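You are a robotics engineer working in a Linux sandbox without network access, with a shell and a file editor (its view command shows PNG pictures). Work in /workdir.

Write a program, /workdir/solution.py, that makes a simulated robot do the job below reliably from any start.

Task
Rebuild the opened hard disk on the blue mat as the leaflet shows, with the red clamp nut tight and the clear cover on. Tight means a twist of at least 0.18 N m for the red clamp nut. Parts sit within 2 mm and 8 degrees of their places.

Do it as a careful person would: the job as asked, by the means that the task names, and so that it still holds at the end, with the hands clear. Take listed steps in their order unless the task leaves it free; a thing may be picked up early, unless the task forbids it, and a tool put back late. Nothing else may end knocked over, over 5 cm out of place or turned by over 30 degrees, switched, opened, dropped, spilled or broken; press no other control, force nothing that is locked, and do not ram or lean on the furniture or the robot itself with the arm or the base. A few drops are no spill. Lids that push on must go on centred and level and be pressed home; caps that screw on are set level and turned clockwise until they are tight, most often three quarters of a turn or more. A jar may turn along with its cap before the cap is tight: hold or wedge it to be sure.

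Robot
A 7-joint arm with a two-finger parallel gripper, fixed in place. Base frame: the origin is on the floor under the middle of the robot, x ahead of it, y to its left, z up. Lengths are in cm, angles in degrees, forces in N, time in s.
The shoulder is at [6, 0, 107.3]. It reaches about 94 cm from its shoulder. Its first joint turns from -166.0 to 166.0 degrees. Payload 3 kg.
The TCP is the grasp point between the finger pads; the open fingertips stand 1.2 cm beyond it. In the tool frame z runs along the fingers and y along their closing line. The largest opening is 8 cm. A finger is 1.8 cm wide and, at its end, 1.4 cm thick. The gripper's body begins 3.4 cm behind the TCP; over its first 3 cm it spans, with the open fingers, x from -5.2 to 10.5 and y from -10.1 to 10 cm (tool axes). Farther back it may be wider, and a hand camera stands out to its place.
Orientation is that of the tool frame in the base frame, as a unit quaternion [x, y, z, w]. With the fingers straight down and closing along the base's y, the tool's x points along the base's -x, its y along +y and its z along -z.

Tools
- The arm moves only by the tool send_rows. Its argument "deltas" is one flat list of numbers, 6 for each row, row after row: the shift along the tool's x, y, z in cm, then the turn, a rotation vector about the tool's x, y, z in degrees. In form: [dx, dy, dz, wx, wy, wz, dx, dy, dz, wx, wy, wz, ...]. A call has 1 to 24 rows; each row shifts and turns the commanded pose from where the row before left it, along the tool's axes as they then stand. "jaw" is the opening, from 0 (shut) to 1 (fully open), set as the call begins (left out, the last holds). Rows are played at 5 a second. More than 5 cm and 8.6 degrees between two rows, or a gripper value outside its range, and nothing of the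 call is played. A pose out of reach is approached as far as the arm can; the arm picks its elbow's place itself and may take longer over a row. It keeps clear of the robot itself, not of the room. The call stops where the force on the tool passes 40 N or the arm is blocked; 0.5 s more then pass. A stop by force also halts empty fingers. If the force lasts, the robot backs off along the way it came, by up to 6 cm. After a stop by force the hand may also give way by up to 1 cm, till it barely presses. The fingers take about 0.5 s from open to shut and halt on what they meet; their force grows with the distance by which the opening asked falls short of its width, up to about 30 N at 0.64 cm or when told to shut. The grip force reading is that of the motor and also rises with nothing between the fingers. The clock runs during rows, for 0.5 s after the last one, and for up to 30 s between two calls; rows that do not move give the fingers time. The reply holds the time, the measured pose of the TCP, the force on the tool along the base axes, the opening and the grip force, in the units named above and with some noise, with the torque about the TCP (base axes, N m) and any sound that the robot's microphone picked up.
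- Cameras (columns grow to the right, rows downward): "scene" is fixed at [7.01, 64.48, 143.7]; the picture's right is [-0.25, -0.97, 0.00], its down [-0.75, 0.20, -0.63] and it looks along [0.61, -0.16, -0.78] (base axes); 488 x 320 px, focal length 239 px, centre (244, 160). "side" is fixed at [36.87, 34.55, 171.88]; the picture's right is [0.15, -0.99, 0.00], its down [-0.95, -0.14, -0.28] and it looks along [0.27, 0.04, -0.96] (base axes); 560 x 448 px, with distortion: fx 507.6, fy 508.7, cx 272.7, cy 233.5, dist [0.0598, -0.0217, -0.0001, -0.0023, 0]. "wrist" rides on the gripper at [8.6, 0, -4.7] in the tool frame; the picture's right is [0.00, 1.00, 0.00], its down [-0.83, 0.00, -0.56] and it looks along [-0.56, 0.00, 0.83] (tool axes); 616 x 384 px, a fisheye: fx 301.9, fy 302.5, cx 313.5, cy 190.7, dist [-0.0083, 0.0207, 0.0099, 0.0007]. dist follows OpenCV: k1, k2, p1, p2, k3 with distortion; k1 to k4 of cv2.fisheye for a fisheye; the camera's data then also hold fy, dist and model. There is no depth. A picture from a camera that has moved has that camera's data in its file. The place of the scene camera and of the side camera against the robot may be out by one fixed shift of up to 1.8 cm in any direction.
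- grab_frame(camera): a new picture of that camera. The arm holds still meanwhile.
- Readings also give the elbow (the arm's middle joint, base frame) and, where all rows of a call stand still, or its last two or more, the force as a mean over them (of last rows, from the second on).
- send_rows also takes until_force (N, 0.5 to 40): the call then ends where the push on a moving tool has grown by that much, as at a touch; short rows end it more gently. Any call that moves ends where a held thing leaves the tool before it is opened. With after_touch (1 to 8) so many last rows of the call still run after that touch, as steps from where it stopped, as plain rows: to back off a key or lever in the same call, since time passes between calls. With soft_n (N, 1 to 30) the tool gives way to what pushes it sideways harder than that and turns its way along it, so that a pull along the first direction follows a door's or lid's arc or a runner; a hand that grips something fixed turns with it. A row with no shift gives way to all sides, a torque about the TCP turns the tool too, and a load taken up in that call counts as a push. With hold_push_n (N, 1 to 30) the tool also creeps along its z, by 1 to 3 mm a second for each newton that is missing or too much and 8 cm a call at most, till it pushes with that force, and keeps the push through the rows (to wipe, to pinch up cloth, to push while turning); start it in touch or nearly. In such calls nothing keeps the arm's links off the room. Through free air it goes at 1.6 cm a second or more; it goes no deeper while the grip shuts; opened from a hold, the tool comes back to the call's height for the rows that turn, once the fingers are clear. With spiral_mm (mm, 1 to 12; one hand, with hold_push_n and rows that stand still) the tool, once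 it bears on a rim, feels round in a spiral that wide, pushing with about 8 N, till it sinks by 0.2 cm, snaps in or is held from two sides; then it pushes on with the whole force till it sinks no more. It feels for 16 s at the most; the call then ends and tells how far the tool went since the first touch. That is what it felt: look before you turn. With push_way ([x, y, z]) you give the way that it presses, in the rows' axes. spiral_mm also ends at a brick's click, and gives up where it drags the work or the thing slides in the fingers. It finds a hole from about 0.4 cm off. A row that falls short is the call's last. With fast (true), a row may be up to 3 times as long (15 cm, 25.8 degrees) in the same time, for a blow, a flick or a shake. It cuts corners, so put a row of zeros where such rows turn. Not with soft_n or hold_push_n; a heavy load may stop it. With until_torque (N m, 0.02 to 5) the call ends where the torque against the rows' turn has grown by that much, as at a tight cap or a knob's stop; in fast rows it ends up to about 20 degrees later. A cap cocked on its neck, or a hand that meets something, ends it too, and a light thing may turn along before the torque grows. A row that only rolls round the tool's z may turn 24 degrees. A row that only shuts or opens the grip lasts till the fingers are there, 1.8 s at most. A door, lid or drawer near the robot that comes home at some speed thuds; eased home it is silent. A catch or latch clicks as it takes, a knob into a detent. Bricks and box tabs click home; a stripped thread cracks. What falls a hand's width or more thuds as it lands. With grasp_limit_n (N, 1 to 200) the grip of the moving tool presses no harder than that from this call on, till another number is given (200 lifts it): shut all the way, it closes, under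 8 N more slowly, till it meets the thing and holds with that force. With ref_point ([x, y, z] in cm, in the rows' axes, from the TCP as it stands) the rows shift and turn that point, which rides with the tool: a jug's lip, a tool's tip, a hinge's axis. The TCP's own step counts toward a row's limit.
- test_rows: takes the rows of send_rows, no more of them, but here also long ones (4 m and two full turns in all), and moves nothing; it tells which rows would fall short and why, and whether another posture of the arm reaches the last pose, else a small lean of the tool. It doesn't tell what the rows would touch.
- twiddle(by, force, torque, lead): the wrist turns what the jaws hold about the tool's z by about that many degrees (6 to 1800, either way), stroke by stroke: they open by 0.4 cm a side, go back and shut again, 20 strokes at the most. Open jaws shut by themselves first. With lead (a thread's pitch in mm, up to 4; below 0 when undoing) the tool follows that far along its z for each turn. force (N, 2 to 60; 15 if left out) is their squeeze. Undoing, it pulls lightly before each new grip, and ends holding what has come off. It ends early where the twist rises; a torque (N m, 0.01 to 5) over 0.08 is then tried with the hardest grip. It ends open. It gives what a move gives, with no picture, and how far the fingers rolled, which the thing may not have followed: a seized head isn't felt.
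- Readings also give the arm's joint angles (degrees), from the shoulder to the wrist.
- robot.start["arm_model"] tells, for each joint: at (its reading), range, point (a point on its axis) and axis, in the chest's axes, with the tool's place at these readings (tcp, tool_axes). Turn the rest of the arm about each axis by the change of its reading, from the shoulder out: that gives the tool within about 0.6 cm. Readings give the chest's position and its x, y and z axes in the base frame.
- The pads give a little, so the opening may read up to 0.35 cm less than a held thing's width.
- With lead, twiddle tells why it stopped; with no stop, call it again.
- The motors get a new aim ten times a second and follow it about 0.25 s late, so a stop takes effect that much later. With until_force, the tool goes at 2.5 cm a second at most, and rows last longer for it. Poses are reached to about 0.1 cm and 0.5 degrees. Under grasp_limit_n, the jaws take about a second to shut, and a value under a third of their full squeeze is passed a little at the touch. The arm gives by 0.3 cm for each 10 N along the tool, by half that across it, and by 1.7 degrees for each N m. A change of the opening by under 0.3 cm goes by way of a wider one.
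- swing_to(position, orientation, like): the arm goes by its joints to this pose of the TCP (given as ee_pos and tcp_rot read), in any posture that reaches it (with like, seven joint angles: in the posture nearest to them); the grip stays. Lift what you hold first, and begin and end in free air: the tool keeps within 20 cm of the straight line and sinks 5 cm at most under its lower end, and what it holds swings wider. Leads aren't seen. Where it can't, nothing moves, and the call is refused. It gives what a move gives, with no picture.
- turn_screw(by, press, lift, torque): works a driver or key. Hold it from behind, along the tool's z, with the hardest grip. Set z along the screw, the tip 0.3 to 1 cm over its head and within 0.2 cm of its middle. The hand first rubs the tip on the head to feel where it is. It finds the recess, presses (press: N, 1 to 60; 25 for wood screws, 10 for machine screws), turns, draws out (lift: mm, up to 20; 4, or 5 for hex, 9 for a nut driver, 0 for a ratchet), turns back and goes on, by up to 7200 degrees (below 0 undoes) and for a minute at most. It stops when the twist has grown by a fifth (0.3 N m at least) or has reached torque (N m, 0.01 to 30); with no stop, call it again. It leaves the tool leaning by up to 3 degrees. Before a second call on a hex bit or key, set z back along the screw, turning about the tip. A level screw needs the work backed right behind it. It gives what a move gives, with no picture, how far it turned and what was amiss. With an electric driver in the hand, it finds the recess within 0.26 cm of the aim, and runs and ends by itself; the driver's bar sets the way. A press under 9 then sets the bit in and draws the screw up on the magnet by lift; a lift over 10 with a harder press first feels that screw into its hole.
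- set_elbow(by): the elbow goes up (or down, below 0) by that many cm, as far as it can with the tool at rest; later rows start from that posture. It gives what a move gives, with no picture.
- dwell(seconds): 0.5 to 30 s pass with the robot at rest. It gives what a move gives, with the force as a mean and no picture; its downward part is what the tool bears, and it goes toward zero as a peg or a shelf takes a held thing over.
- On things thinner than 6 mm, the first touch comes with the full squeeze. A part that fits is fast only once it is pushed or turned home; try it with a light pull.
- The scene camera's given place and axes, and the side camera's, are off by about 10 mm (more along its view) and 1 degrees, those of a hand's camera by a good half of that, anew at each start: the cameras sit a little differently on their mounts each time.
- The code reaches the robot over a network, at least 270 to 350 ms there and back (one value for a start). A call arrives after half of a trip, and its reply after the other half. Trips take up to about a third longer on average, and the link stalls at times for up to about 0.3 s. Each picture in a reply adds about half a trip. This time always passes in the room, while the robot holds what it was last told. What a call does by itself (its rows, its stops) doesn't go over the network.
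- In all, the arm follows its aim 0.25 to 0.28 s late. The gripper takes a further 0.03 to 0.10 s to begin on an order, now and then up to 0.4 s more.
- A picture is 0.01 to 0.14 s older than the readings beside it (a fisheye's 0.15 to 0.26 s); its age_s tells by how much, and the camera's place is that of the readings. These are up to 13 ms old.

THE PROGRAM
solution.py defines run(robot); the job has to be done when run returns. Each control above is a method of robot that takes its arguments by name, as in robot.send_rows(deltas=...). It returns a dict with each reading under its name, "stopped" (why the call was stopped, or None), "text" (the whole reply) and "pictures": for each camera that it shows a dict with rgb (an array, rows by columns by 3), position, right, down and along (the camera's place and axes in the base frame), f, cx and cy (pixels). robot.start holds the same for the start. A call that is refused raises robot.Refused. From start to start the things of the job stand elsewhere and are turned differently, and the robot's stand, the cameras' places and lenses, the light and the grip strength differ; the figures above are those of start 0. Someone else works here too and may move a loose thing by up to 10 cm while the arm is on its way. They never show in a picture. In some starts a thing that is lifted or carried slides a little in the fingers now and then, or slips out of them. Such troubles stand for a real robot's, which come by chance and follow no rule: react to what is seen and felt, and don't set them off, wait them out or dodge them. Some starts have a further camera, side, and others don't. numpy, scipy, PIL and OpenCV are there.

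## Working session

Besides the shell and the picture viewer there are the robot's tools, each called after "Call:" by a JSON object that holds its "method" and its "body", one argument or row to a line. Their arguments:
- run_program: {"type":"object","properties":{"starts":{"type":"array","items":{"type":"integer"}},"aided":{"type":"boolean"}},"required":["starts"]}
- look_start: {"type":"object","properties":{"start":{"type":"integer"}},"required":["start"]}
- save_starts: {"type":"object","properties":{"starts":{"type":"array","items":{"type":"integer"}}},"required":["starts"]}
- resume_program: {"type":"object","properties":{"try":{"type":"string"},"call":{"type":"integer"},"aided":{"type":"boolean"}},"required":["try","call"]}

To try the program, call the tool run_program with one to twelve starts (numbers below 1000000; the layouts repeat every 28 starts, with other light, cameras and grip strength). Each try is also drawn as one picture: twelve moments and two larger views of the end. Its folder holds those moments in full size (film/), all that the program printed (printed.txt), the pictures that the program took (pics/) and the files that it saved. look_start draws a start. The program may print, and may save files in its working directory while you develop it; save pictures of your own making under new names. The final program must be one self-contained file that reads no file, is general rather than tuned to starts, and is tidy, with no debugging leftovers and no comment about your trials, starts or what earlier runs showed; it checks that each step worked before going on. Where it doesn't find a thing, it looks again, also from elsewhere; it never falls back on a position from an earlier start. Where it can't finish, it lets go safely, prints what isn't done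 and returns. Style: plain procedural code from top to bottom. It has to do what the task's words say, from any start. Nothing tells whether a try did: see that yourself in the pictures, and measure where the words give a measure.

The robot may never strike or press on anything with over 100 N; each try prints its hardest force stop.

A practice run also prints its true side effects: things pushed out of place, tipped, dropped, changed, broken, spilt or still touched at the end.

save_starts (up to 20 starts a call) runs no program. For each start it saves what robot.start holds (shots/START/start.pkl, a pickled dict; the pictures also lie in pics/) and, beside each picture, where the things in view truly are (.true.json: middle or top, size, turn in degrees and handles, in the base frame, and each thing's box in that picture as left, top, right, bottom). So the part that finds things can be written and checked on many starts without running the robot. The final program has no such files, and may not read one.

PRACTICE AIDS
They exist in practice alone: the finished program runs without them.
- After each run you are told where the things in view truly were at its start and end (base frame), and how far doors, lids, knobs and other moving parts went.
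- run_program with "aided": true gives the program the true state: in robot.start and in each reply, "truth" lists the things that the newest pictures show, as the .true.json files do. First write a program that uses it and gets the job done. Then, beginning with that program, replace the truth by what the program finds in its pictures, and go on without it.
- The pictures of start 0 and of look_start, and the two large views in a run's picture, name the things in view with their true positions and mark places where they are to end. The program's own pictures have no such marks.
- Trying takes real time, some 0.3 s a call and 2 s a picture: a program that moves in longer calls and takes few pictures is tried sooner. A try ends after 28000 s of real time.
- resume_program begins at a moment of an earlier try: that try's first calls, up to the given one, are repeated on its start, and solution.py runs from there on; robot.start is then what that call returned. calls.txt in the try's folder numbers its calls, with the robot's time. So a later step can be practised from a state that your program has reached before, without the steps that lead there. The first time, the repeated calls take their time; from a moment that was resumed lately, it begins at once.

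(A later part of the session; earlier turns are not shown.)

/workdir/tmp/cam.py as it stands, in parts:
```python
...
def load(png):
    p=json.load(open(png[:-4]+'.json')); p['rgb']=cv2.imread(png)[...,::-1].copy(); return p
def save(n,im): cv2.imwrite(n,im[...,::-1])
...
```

View /workdir/tmp/m.png

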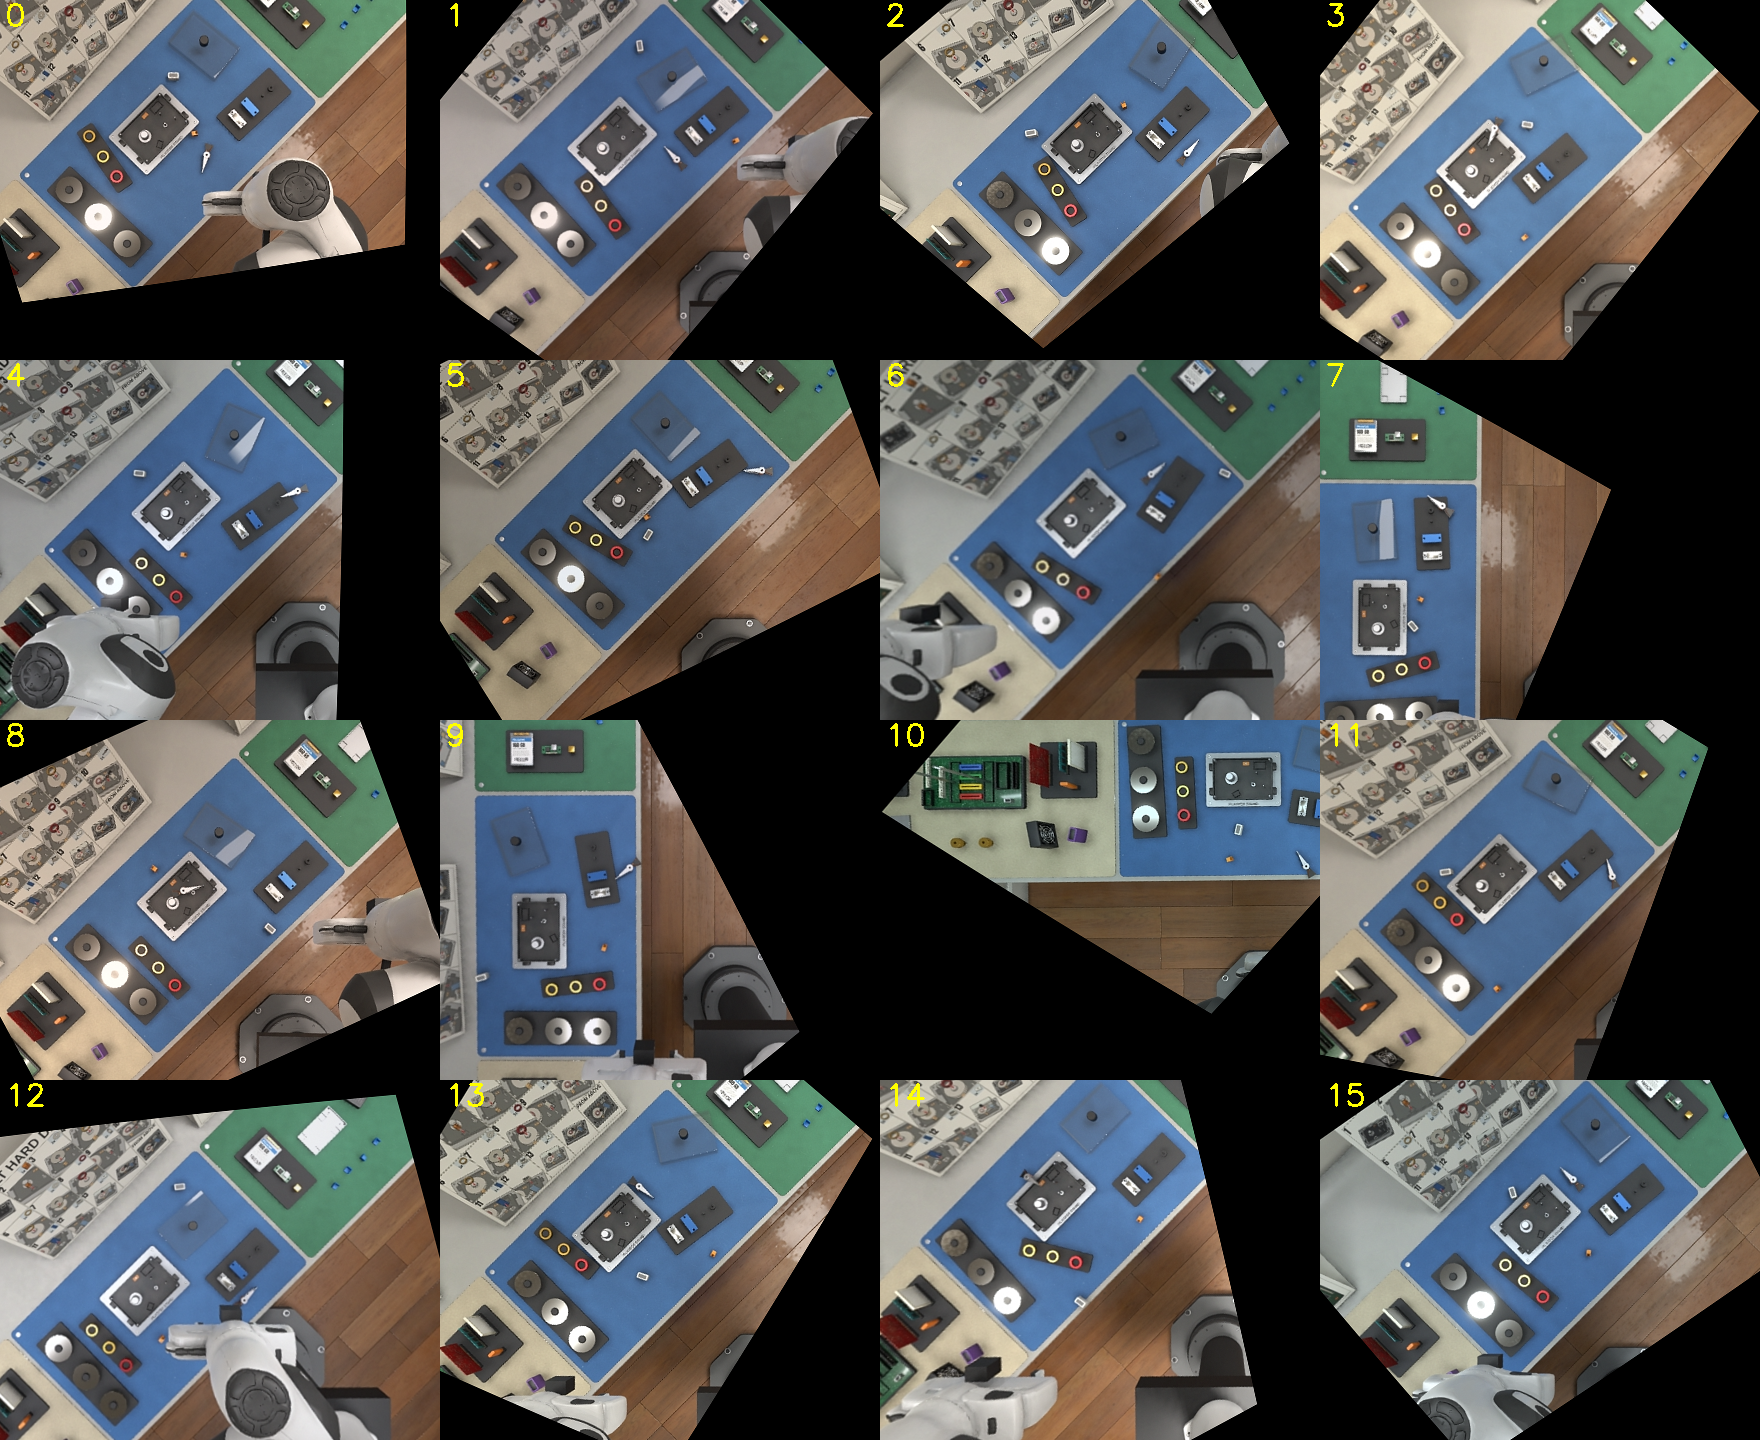

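View /workdir/tmp/m2.png

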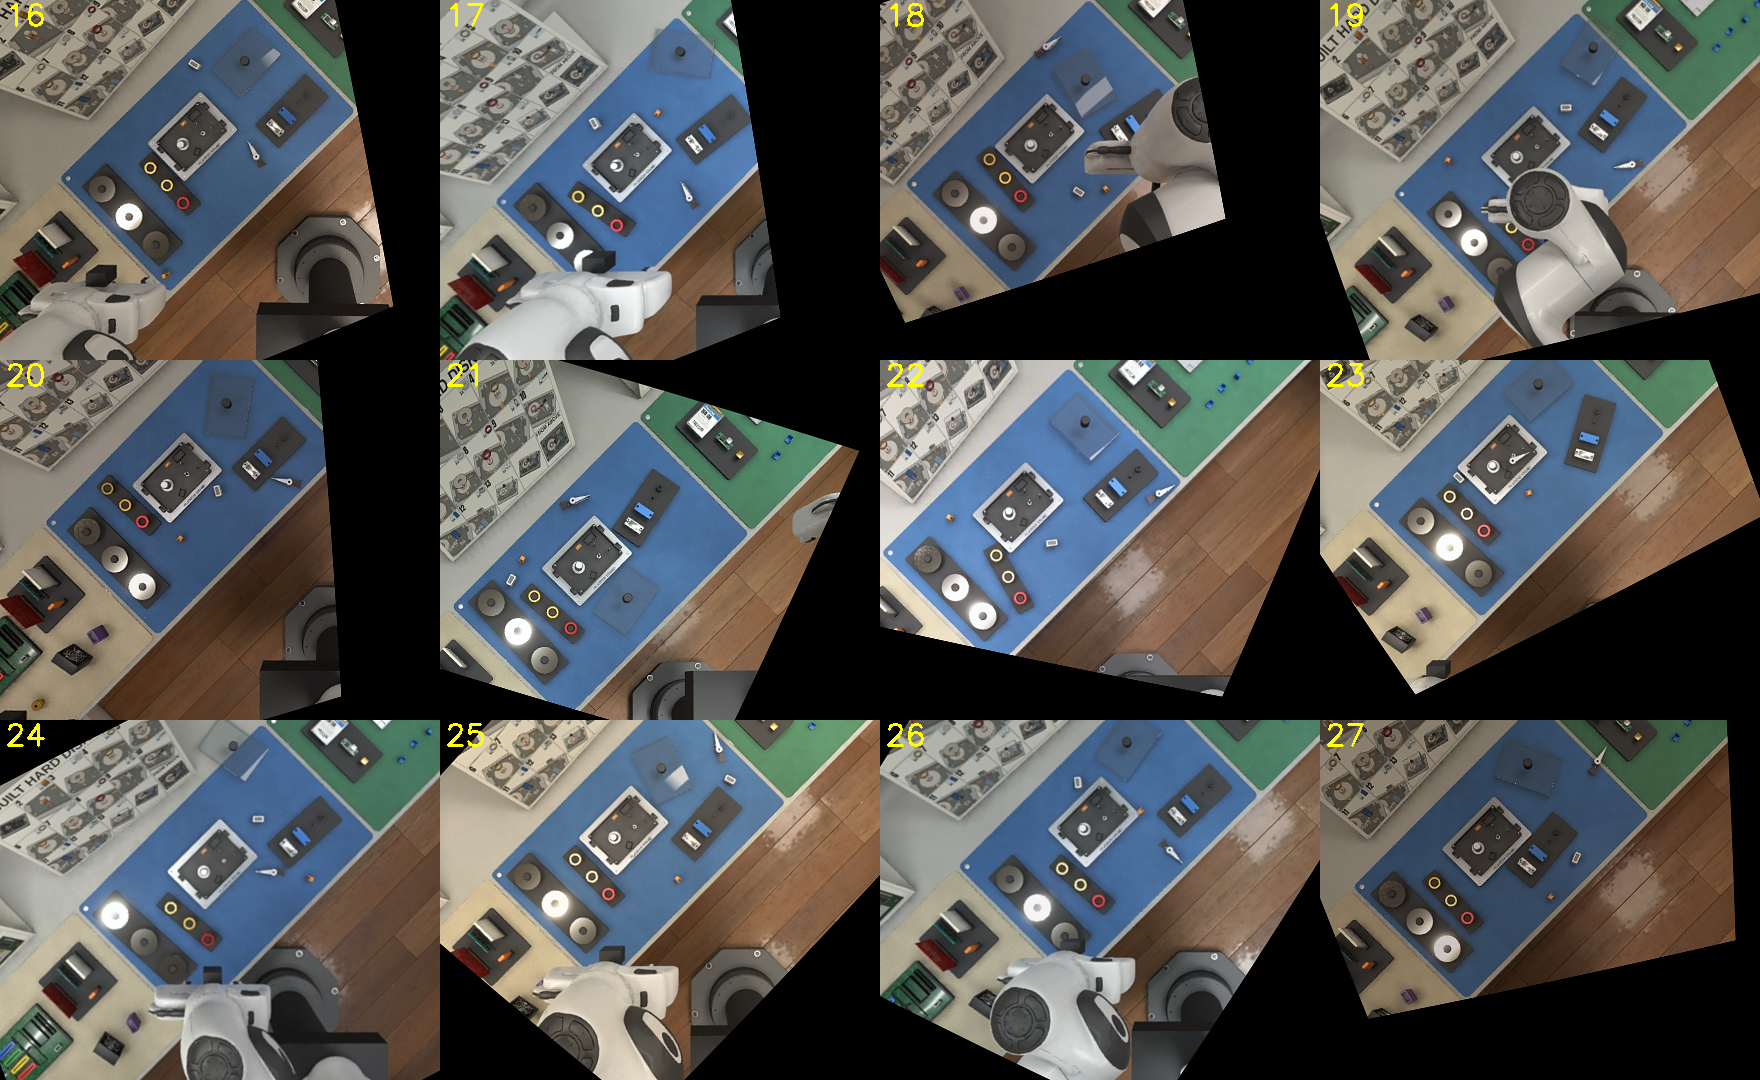

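```bash
cd /workdir; cat > tmp/lib0.py <<'E'
import numpy as np, cv2, pickle, time
from scipy.spatial.transform import Rotation as Rot
S={}
def note(r):
    S['r']=r; S['p']=np.array(r['ee_pos'],float); S['R']=Rot.from_quat(r['tcp_rot']).as_matrix(); return r
def down(yaw,tilt=0.0,roll=0.0):
    return Rot.from_euler('z',yaw,degrees=True).as_matrix()@np.diag([-1.,1,-1])@Rot.from_euler('yx',[-tilt,roll],degrees=True).as_matrix()
def rows_to(p0,R0,p,R,step=4.0,turn=8.0):
    rv=Rot.from_matrix(R0.T@R).as_rotvec()
    n=max(1,int(np.ceil(max(np.linalg.norm(p-p0)/step,np.degrees(np.linalg.norm(rv))/turn))))
    out=[]
    for i in range(n):
        Ri=R0@Rot.from_rotvec(rv*i/n).as_matrix()
        out.append(list(Ri.T@(p-p0)/n)+list(np.degrees(rv)/n))
    return out
def move(robot,p,R=None,step=4.0,turn=8.0,still=0,**kw):
    p=np.array(p,float); R=S['R'] if R is None else R
    rows=rows_to(S['p'],S['R'],p,R,step,turn)+[[0]*6]*still
    for i in range(0,len(rows),24):
        r=note(robot.send_rows(deltas=[float(x) for row in rows[i:i+24] for x in row],**kw))
        if r['stopped']: break
    print('move',np.round(p,2),'->',r['ee_pos'],'ang',round(np.degrees(Rot.from_matrix(R.T@S['R']).magnitude()),2),'F',r['force'],'gap',r['finger_gap'],'t',r['clock'],r['stopped'],list(r.get('pictures',{})))
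    return r
def snap(robot,name):
    r=note(robot.grab_frame(camera='wrist'))
    pickle.dump(r,open(name+'.pkl','wb')); return r
E
cat > tmp/e1.py <<'E'
def run(robot):
    note(robot.start)
    print([a for a in dir(robot) if not a.startswith('_')])
    u=np.array([1,1,0])/2**.5; v=np.array([-1,1,0])/2**.5
    c=np.array([79.4,58,0])
    r=move(robot,c-14*u+[0,0,100],down(45,20),still=2)
    print(r['text'])
    r=snap(robot,'a0'); print(r['text'])
    k=0
    for z,b in ((97,4),(89,6),(84,9)):
        for s in (13,4.5,-4.5,-13):
            move(robot,c-b*u+s*v+[0,0,z],down(45,28),still=2); snap(robot,f'l{k}'); k+=1
    move(robot,c-14*u+[0,0,100],down(45,0))
    for nm,q in (('drive',(62,41)),('plat',(39.8,58.3)),('ring',(54.3,57.1)),('head',(54,32.2)),('ramp',(60.1,34.9)),('yoke',(65,23)),('filt',(74.1,40)),('cover',(81.5,32.6))):
        move(robot,[q[0],q[1],88],down(45),still=2); snap(robot,nm+'0')
        move(robot,[q[0],q[1],82 if nm!='cover' else 84],down(45),still=2); snap(robot,nm+'1')
        move(robot,[q[0],q[1],88],down(45))
E
cat tmp/lib0.py tmp/e1.py > solution.py
```

```text
(no output)
```

Call:
{"method": "run_program", "body": {
  "starts": [0],
  "aided": true
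}}

```text
start 0: the program crashed; ended at 4 s after 2 calls; force stops 0; side effects: none; picture: runs/004_start0/film.png
truly, at the start (base frame, cm): platter middle [46.3, 65.2, 77.3], turned -43.0 degrees; spacer ring middle [59.2, 60.3, 77.2], turned -56.0 degrees; platter middle [39.8, 58.3, 77.3], turned -43.0 degrees; spacer ring middle [54.3, 57.1, 77.2], turned -56.0 degrees; platter middle [33.3, 51.4, 77.3], turned -43.0 degrees; orange head ramp middle [60.1, 34.9, 75.9], turned -79.0 degrees; silver magnet yoke middle [63.5, 24.5, 77.1], turned -47.0 degrees; head stack middle [54.0, 32.2, 75.9], turned -15.0 degrees; blue magnet yoke middle [66.3, 21.4, 76.9], turned -47.0 degrees; white air filter middle [74.1, 40.0, 76.0], turned -91.0 degrees; clear service cover middle [81.5, 32.6, 77.3], turned -129.0 degrees; red clamp nut middle [49.4, 53.8, 77.4], turned -56.0 degrees; parts board middle [67.4, 20.2, 76.4], turned -47.0 degrees; platter board middle [39.8, 58.3, 76.4], turned -43.0 degrees; ring board middle [54.3, 57.1, 76.2], turned -56.0 degrees
truly, at the end (base frame, cm): platter middle [46.3, 65.2, 77.3], turned -43.0 degrees; spacer ring middle [59.2, 60.3, 77.2], turned -56.0 degrees; platter middle [39.8, 58.3, 77.3], turned -43.0 degrees; spacer ring middle [54.3, 57.1, 77.2], turned -56.0 degrees; platter middle [33.3, 51.4, 77.3], turned -43.0 degrees; orange head ramp middle [60.1, 34.9, 75.9], turned -79.0 degrees; silver magnet yoke middle [63.5, 24.5, 77.1], turned -47.0 degrees; head stack middle [54.0, 32.2, 75.9], turned -15.0 degrees; blue magnet yoke middle [66.3, 21.4, 76.9], turned -47.0 degrees; white air filter middle [74.1, 40.0, 76.0], turned -91.0 degrees; clear service cover middle [81.5,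 32.6, 77.3], turned -129.0 degrees; red clamp nut middle [49.4, 53.8, 77.4], turned -56.0 degrees; leaflet middle [85.5, 63.9, 88.3], turned -41.0 degrees; ring board middle [54.3, 57.1, 76.2], turned -56.0 degrees; parts board middle [67.4, 20.2, 76.4], turned -47.0 degrees; platter board middle [39.8, 58.3, 76.4], turned -43.0 degrees
['Refused', 'start']
move [ 69.5  48.1 100. ] -> [69.64, 48.02, 100.03] ang 0.19 F [-0.1, -0.2, 0.7] gap 7.98 t 3.1 None []
clock: 3.1
ee_pos: [69.64, 48.02, 100.03]
tcp_rot: [-0.376, 0.91, 0.066, 0.159]
force: [-0.1, -0.2, 0.7]
mean force: [0.66, 0.82, 0.24]
ft_torque: [-0.01, 0.02, 0.02]
finger_gap: 7.98
grip_force: 0.0
joint angles: [31.9, 39.7, 6.4, 77.2, -1.5, 43.7, -7.9]
elbow: [28.05, 14.71, 126.23]
joints allow a turn about the tool's z of: [140.0, -220.0]
chest position: [0.01, -0.01, 107.3]
chest axes: [[1.0, 0.0, 0.0], [0.0, 1.0, 0.0], [0.0, 0.0, 1.0]]
Traceback (most recent call last):
  File "solution.py", line 34, in run
    r=snap(robot,'a0'); print(r['text'])
  File "solution.py", line 25, in snap
    r=note(robot.grab_frame(camera='wrist'))
  File "solution.py", line 5, in note
    S['r']=r; S['p']=np.array(r['ee_pos'],float); S['R']=Rot.from_quat(r['tcp_rot']).as_matrix(); return r
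                              ~^^^^^^^^^^
KeyError: 'ee_pos'
```

```bash
cd /workdir; python3 - <<'E'
s=open('tmp/lib0.py').read()
s=s.replace("""    r=note(robot.grab_frame(camera='wrist'))
    pickle.dump(r,open(name+'.pkl','wb')); return r""","""    r=robot.grab_frame(camera='wrist'); r['last']=S['r']
    pickle.dump(r,open(name+'.pkl','wb')); return r""")
open('tmp/lib0.py','w').write(s)
E
cat tmp/lib0.py tmp/e1.py > solution.py
```

```text
(no output)
```

Call:
{"method": "run_program", "body": {
  "starts": [0],
  "aided": true
}}

```text
start 0: the program ran to its end; ended at 82 s after 67 calls; force stops 0; side effects: none; picture: runs/005_start0/film.png
truly, at the start (base frame, cm): platter middle [46.3, 65.2, 77.3], turned -43.0 degrees; spacer ring middle [59.2, 60.3, 77.2], turned -56.0 degrees; platter middle [39.8, 58.3, 77.3], turned -43.0 degrees; spacer ring middle [54.3, 57.1, 77.2], turned -56.0 degrees; platter middle [33.3, 51.4, 77.3], turned -43.0 degrees; orange head ramp middle [60.1, 34.9, 75.9], turned -79.0 degrees; silver magnet yoke middle [63.5, 24.5, 77.1], turned -47.0 degrees; head stack middle [54.0, 32.2, 75.9], turned -15.0 degrees; blue magnet yoke middle [66.3, 21.4, 76.9], turned -47.0 degrees; white air filter middle [74.1, 40.0, 76.0], turned -91.0 degrees; clear service cover middle [81.5, 32.6, 77.3], turned -129.0 degrees; red clamp nut middle [49.4, 53.8, 77.4], turned -56.0 degrees; parts board middle [67.4, 20.2, 76.4], turned -47.0 degrees; platter board middle [39.8, 58.3, 76.4], turned -43.0 degrees; ring board middle [54.3, 57.1, 76.2], turned -56.0 degrees
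truly, at the end (base frame, cm): platter middle [46.3, 65.2, 77.3], turned -43.0 degrees; spacer ring middle [59.2, 60.3, 77.2], turned -56.0 degrees; platter middle [39.8, 58.3, 77.3], turned -43.0 degrees; spacer ring middle [54.3, 57.1, 77.2], turned -56.0 degrees; platter middle [33.3, 51.4, 77.3], turned -43.0 degrees; orange head ramp middle [60.1, 34.9, 75.9], turned -79.0 degrees; silver magnet yoke middle [63.5, 24.5, 77.1], turned -47.0 degrees; head stack middle [54.0, 32.2, 75.9], turned -15.0 degrees; blue magnet yoke middle [66.3, 21.4, 76.9], turned -47.0 degrees; white air filter middle [74.1, 40.0, 76.0], turned -91.0 degrees; clear service cover middle [81.5, 32.6, 77.3], turned -129.0 degrees; red clamp nut middle [49.4, 53.8, 77.4], turned -56.0 degrees; parts board middle [67.4, 20.2, 76.4], turned -47.0 degrees; small bare drive middle [94.9, 16.1, 77.0], turned -45.0 degrees; parts board middle [91.4, 12.6, 76.1], turned -45.0 degrees; green bridge board middle [90.0, 11.1, 77.0], turned -45.0 degrees
.3, -0.7, -1.5] gap 7.98 t 30.6 None []
move [ 69.5  48.1 100. ] -> [69.5, 47.95, 99.89] ang 0.47 F [-0.4, -1.0, 0.6] gap 7.98 t 33.7 None []
move [62. 41. 88.] -> [61.86, 40.9, 88.1] ang 0.37 F [0.2, 0.2, -0.2] gap 7.98 t 36.4 None []
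move [62. 41. 82.] -> [62.05, 41.11, 81.97] ang 0.27 F [-0.5, 0.1, -0.7] gap 7.98 t 38.5 None []
move [62. 41. 88.] -> [62.02, 40.98, 88.02] ang 0.14 F [0.3, -0.7, 0.2] gap 7.98 t 40.2 None []
move [39.8 58.3 88. ] -> [39.65, 58.17, 88.12] ang 0.31 F [0.3, 0.3, 0.5] gap 7.98 t 43.0 None []
move [39.8 58.3 82. ] -> [39.9, 58.22, 82.04] ang 0.25 F [-0.1, -0.5, -0.4] gap 7.98 t 45.1 None []
move [39.8 58.3 88. ] -> [39.98, 58.44, 87.94] ang 0.31 F [-0.8, 0.0, -0.5] gap 7.98 t 47.0 None []
move [54.3 57.1 88. ] -> [54.31, 57.15, 87.97] ang 0.42 F [-0.8, 0.4, 0.2] gap 7.98 t 49.0 None []
move [54.3 57.1 82. ] -> [54.2, 56.99, 82.08] ang 0.31 F [-0.8, 0.1, 0.1] gap 7.98 t 51.0 None []
move [54.3 57.1 88. ] -> [54.27, 57.12, 88.18] ang 0.14 F [0.2, 0.4, 0.7] gap 7.98 t 52.9 None []
move [54.  32.2 88. ] -> [53.97, 32.31, 87.98] ang 0.14 F [0.2, -0.6, -0.9] gap 7.98 t 55.6 None []
move [54.  32.2 82. ] -> [54.08, 32.18, 81.81] ang 0.08 F [0.3, 0.3, 0.0] gap 7.98 t 57.7 None []
move [54.  32.2 88. ] -> [53.93, 32.19, 87.96] ang 0.14 F [0.1, -0.1, -0.3] gap 7.98 t 59.4 None []
move [60.1 34.9 88. ] -> [60.16, 35.12, 87.92] ang 0.42 F [-0.1, 0.4, -0.1] gap 7.98 t 61.0 None []
move [60.1 34.9 82. ] -> [60.18, 34.74, 81.99] ang 0.08 F [0.0, -0.1, -0.2] gap 7.98 t 63.2 None []
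move [60.1 34.9 88. ] -> [60.07, 34.79, 88.07] ang 0.08 F [0.0, 0.0, -0.2] gap 7.98 t 64.9 None []
move [65. 23. 88.] -> [64.98, 23.08, 88.13] ang 0.03 F [-0.4, 0.0, 0.3] gap 7.98 t 66.9 None []
move [65. 23. 82.] -> [64.91, 22.75, 82.09] ang 0.08 F [0.4, -0.7, 0.4] gap 7.98 t 69.0 None []
move [65. 23. 88.] -> [65.23, 23.14, 88.01] ang 0.08 F [0.3, 0.1, 0.1] gap 7.98 t 70.9 None []
move [74.1 40.  88. ] -> [73.91, 39.95, 87.79] ang 0.47 F [-0.4, 0.5, 0.2] gap 7.98 t 73.1 None []
move [74.1 40.  82. ] -> [74.08, 40.04, 82.01] ang 0.14 F [-0.5, -0.7, 0.2] gap 7.98 t 75.3 None []
move [74.1 40.  88. ] -> [73.98, 40.04, 88.14] ang 0.28 F [-0.1, -0.4, 0.2] gap 7.98 t 77.2 None []
move [81.5 32.6 88. ] -> [78.69, 35.3, 87.96] ang 0.41 F [0.1, -0.4, 0.2] gap 7.98 t 78.6 None []
move [81.5 32.6 84. ] -> [78.96, 34.79, 87.29] ang 0.24 F [0.1, 0.9, -0.9] gap 7.98 t 80.2 None []
move [81.5 32.6 88. ] -> [79.08, 34.49, 87.39] ang 0.24 F [0.7, 0.7, 0.1] gap 7.98 t 81.7 None []
```

```bash
cd /workdir; ls runs/005_start0 runs/005_start0/pics | head -80; head -50 runs/005_start0/printed.txt | cut -c1-250; cat > tmp/v.py <<'E'
import sys; sys.path.insert(0,'tmp')
from cam import *
import glob
d='runs/005_start0/'
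def L(n):
    f=glob.glob(d+'**/'+n+'.pkl',recursive=True)[0]
    return pickle.load(open(f,'rb'))['pictures']['wrist']
ims=[L(f'l{k}')['rgb'][::-1,::-1] for k in range(12)]
save('tmp/m.png',np.vstack([np.hstack(ims[i*3:i*3+3]) for i in range(4)]))
save('tmp/a.png',cv2.resize(L('a0')['rgb'][::-1,::-1],None,fx=2,fy=2,interpolation=cv2.INTER_CUBIC))
E
python3 tmp/v.py
```

```text
runs/005_start0:
a0.pkl
calls.txt
cover0.pkl
cover1.pkl
drive0.pkl
drive1.pkl
film
film.png
filt0.pkl
filt1.pkl
head0.pkl
head1.pkl
l0.pkl
l1.pkl
l10.pkl
l11.pkl
l2.pkl
l3.pkl
l4.pkl
l5.pkl
l6.pkl
l7.pkl
l8.pkl
l9.pkl
pics
plat0.pkl
plat1.pkl
printed.txt
ramp0.pkl
ramp1.pkl
ring0.pkl
ring1.pkl
solution.py
yoke0.pkl
yoke1.pkl

runs/005_start0/pics:
000_scene.json
000_scene.png
000_side.json
000_side.png
000_wrist.json
000_wrist.png
002_wrist.json
002_wrist.png
005_wrist.json
005_wrist.png
007_wrist.json
007_wrist.png
009_wrist.json
009_wrist.png
012_wrist.json
012_wrist.png
014_wrist.json
014_wrist.png
016_wrist.json
016_wrist.png
019_wrist.json
019_wrist.png
021_wrist.json
021_wrist.png
024_wrist.json
024_wrist.png
026_wrist.json
026_wrist.png
028_wrist.json
028_wrist.png
031_wrist.json
031_wrist.png
035_wrist.json
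035_wrist.png
037_wrist.json
037_wrist.png
041_wrist.json
041_wrist.png
043_wrist.json
043_wrist.png
047_wrist.json
047_wrist.png
['Refused', 'start']
move [ 69.5  48.1 100. ] -> [69.64, 48.05, 99.98] ang 0.18 F [-0.2, -0.3, 0.3] gap 7.98 t 3.1 None []
clock: 3.1
ee_pos: [69.64, 48.05, 99.98]
tcp_rot: [-0.377, 0.91, 0.066, 0.162]
force: [-0.2, -0.3, 0.3]
mean force: [0.67, 0.77, 0.25]
ft_torque: [0.0, 0.01, 0.02]
finger_gap: 7.98
grip_force: 0.0
joint angles: [32.0, 39.6, 6.3, 77.5, -1.6, 43.2, -7.9]
elbow: [28.05, 14.71, 126.23]
joints allow a turn about the tool's z of: [140.0, -220.0]
chest position: [0.01, -0.01, 107.3]
chest axes: [[1.0, -0.0001, 0.0], [0.0001, 1.0, 0.0], [0.0, 0.0, 1.0]]
taken
move [67.38 64.36 97.  ] -> [67.23, 64.48, 96.97] ang 0.4 F [-0.5, 0.4, 0.0] gap 7.98 t 5.8 None []
move [73.39 58.35 97.  ] -> [73.31, 58.24, 97.22] ang 0.27 F [0.6, 0.4, -0.7] gap 7.98 t 8.1 None []
move [79.75 51.99 97.  ] -> [76.6, 54.62, 96.97] ang 0.21 F [-0.1, -0.5, 0.1] gap 7.98 t 9.9 None []
move [85.76 45.98 97.  ] -> [77.24, 53.79, 97.0] ang 0.21 F [-0.4, -0.3, -0.5] gap 7.98 t 11.4 None []
move [65.96 62.95 89.  ] -> [66.28, 63.14, 89.17] ang 0.21 F [0.2, -0.9, -0.1] gap 7.98 t 14.3 None []
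move [71.98 56.94 89.  ] -> [72.04, 56.89, 88.78] ang 0.33 F [0.4, 0.4, 0.5] gap 7.98 t 16.6 None []
move [78.34 50.58 89.  ] -> [78.19, 50.63, 89.04] ang 0.24 F [-0.4, 1.1, -0.5] gap 7.98 t 18.9 None []
move [84.35 44.56 89.  ] -> [81.56, 47.16, 89.15] ang 0.27 F [0.1, 0.5, -0.5] gap 7.98 t 20.6 None []
move [63.84 60.83 84.  ] -> [63.64, 60.75, 83.89] ang 0.19 F [-0.2, -1.1, 0.8] gap 7.98 t 23.8 None []
move [69.85 54.82 84.  ] -> [69.83, 54.99, 84.08] ang 0.13 F [0.8, -0.6, -0.4] gap 7.98 t 26.0 None []
move [76.22 48.45 84.  ] -> [76.25, 48.31, 84.06] ang 0.21 F [-0.2, 0.1, 0.3] gap 7.98 t 28.3 None []
move [82.23 42.44 84.  ] -> [82.2, 42.49, 83.82] ang 0.34 F [0.3, -0.7, -1.5] gap 7.98 t 30.6 None []
move [ 69.5  48.1 100. ] -> [69.5, 47.95, 99.89] ang 0.47 F [-0.4, -1.0, 0.6] gap 7.98 t 33.7 None []
move [62. 41. 88.] -> [61.86, 40.9, 88.1] ang 0.37 F [0.2, 0.2, -0.2] gap 7.98 t 36.4 None []
move [62. 41. 82.] -> [62.05, 41.11, 81.97] ang 0.27 F [-0.5, 0.1, -0.7] gap 7.98 t 38.5 None []
move [62. 41. 88.] -> [62.02, 40.98, 88.02] ang 0.14 F [0.3, -0.7, 0.2] gap 7.98 t 40.2 None []
move [39.8 58.3 88. ] -> [39.65, 58.17, 88.12] ang 0.31 F [0.3, 0.3, 0.5] gap 7.98 t 43.0 None []
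move [39.8 58.3 82. ] -> [39.9, 58.22, 82.04] ang 0.25 F [-0.1, -0.5, -0.4] gap 7.98 t 45.1 None []
move [39.8 58.3 88. ] -> [39.98, 58.44, 87.94] ang 0.31 F [-0.8, 0.0, -0.5] gap 7.98 t 47.0 None []
move [54.3 57.1 88. ] -> [54.31, 57.15, 87.97] ang 0.42 F [-0.8, 0.4, 0.2] gap 7.98 t 49.0 None []
move [54.3 57.1 82. ] -> [54.2, 56.99, 82.08] ang 0.31 F [-0.8, 0.1, 0.1] gap 7.98 t 51.0 None []
move [54.3 57.1 88. ] -> [54.27, 57.12, 88.18] ang 0.14 F [0.2, 0.4, 0.7] gap 7.98 t 52.9 None []
move [54.  32.2 88. ] -> [53.97, 32.31, 87.98] ang 0.14 F [0.2, -0.6, -0.9] gap 7.98 t 55.6 None []
move [54.  32.2 82. ] -> [54.08, 32.18, 81.81] ang 0.08 F [0.3, 0.3, 0.0] gap 7.98 t 57.7 None []
move [54.  32.2 88. ] -> [53.93, 32.19, 87.96] ang 0.14 F [0.1, -0.1, -0.3] gap 7.98 t 59.4 None []
move [60.1 34.9 88. ] -> [60.16, 35.12, 87.92] ang 0.42 F [-0.1, 0.4, -0.1] gap 7.98 t 61.0 None []
move [60.1 34.9 82. ] -> [60.18, 34.74, 81.99] ang 0.08 F [0.0, -0.1, -0.2] gap 7.98 t 63.2 None []
move [60.1 34.9 88. ] -> [60.07, 34.79, 88.07] ang 0.08 F [0.0, 0.0, -0.2] gap 7.98 t 64.9 None []
move [65. 23. 88.] -> [64.98, 23.08, 88.13] ang 0.03 F [-0.4, 0.0, 0.3] gap 7.98 t 66.9 None []
move [65. 23. 82.] -> [64.91, 22.75, 82.09] ang 0.08 F [0.4, -0.7, 0.4] gap 7.98 t 69.0 None []
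move [65. 23. 88.] -> [65.23, 23.14, 88.01] ang 0.08 F [0.3, 0.1, 0.1] gap 7.98 t 70.9 None []
move [74.1 40.  88. ] -> [73.91, 39.95, 87.79] ang 0.47 F [-0.4, 0.5, 0.2] gap 7.98 t 73.1 None []
move [74.1 40.  82. ] -> [74.08, 40.04, 82.01] ang 0.14 F [-0.5, -0.7, 0.2] gap 7.98 t 75.3 None []
move [74.1 40.  88. ] -> [73.98, 40.04, 88.14] ang 0.28 F [-0.1, -0.4, 0.2] gap 7.98 t 77.2 None []
```

View /workdir/tmp/m.png

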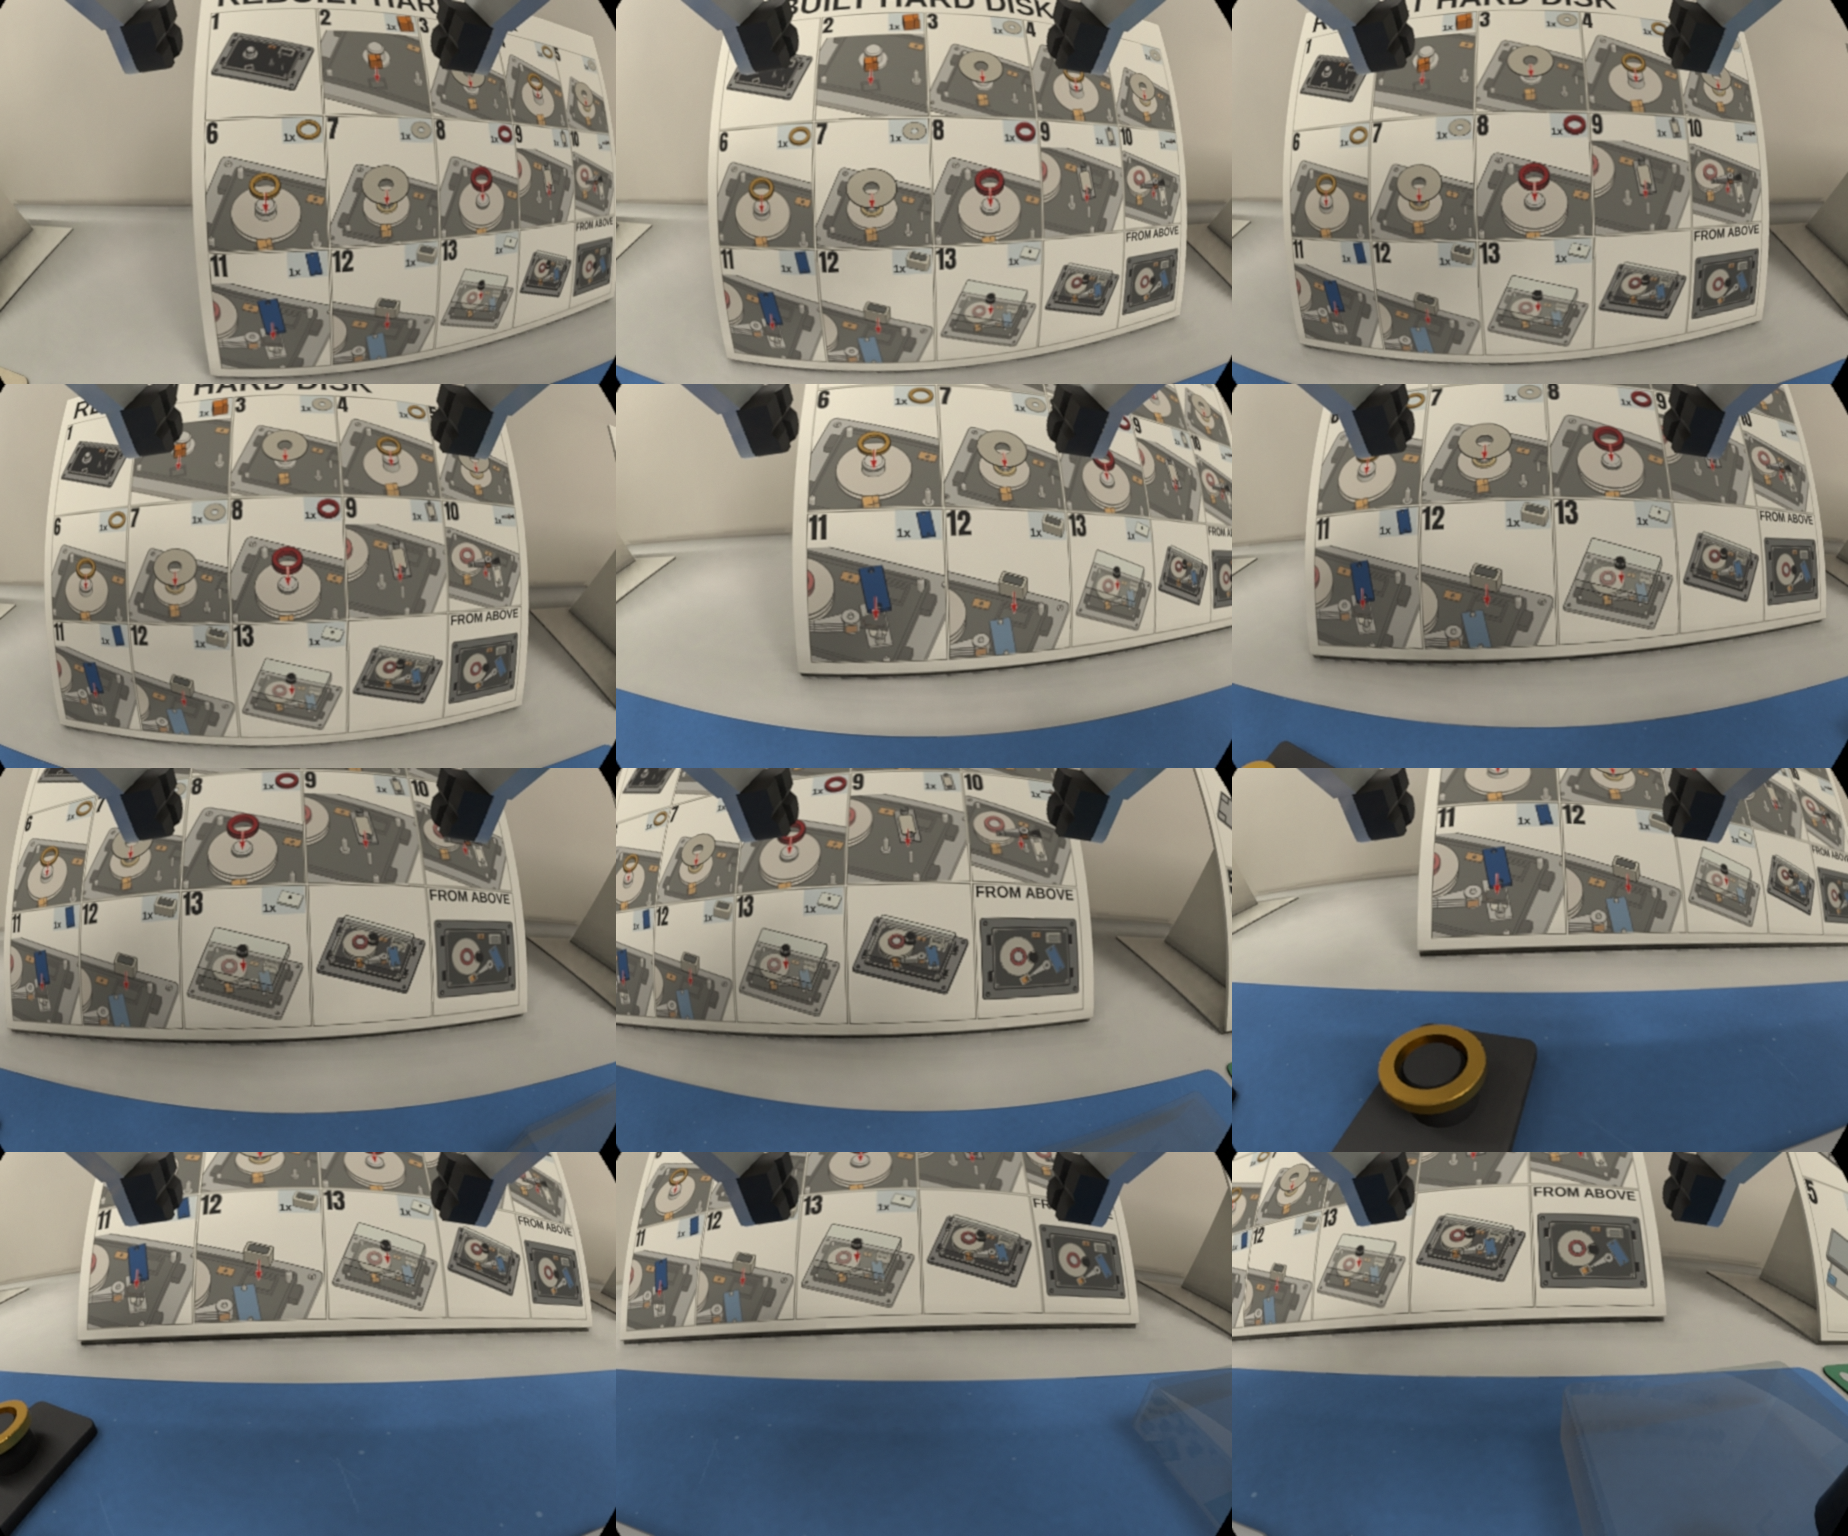

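```bash
cd /workdir; cat > tmp/v.py <<'E'
import sys; sys.path.insert(0,'tmp')
from cam import *
import glob
d='runs/005_start0/'
def L(n):
    return pickle.load(open(d+n+'.pkl','rb'))['pictures']['wrist']
def crop(n,x,y,w,h,s=4):
    return cv2.resize(L(n)['rgb'][::-1,::-1][y:y+h,x:x+w],None,fx=s,fy=s,interpolation=cv2.INTER_CUBIC)
a=np.hstack([crop('l0',315,0,130,130),crop('l7',225,0,130,130),crop('l7',340,0,130,130)])
b=np.hstack([crop('l4',190,140,130,130),crop('l11',300,30,130,130),crop('l11',170,30,130,130)])
save('tmp/a.png',np.vstack([a,b]))
save('tmp/m.png',np.vstack([cv2.resize(L(n)['rgb'][::-1,::-1],None,fx=2,fy=2,interpolation=cv2.INTER_CUBIC) for n in ('drive0','drive1')]))
E
python3 tmp/v.py
```

```text
(no output)
```

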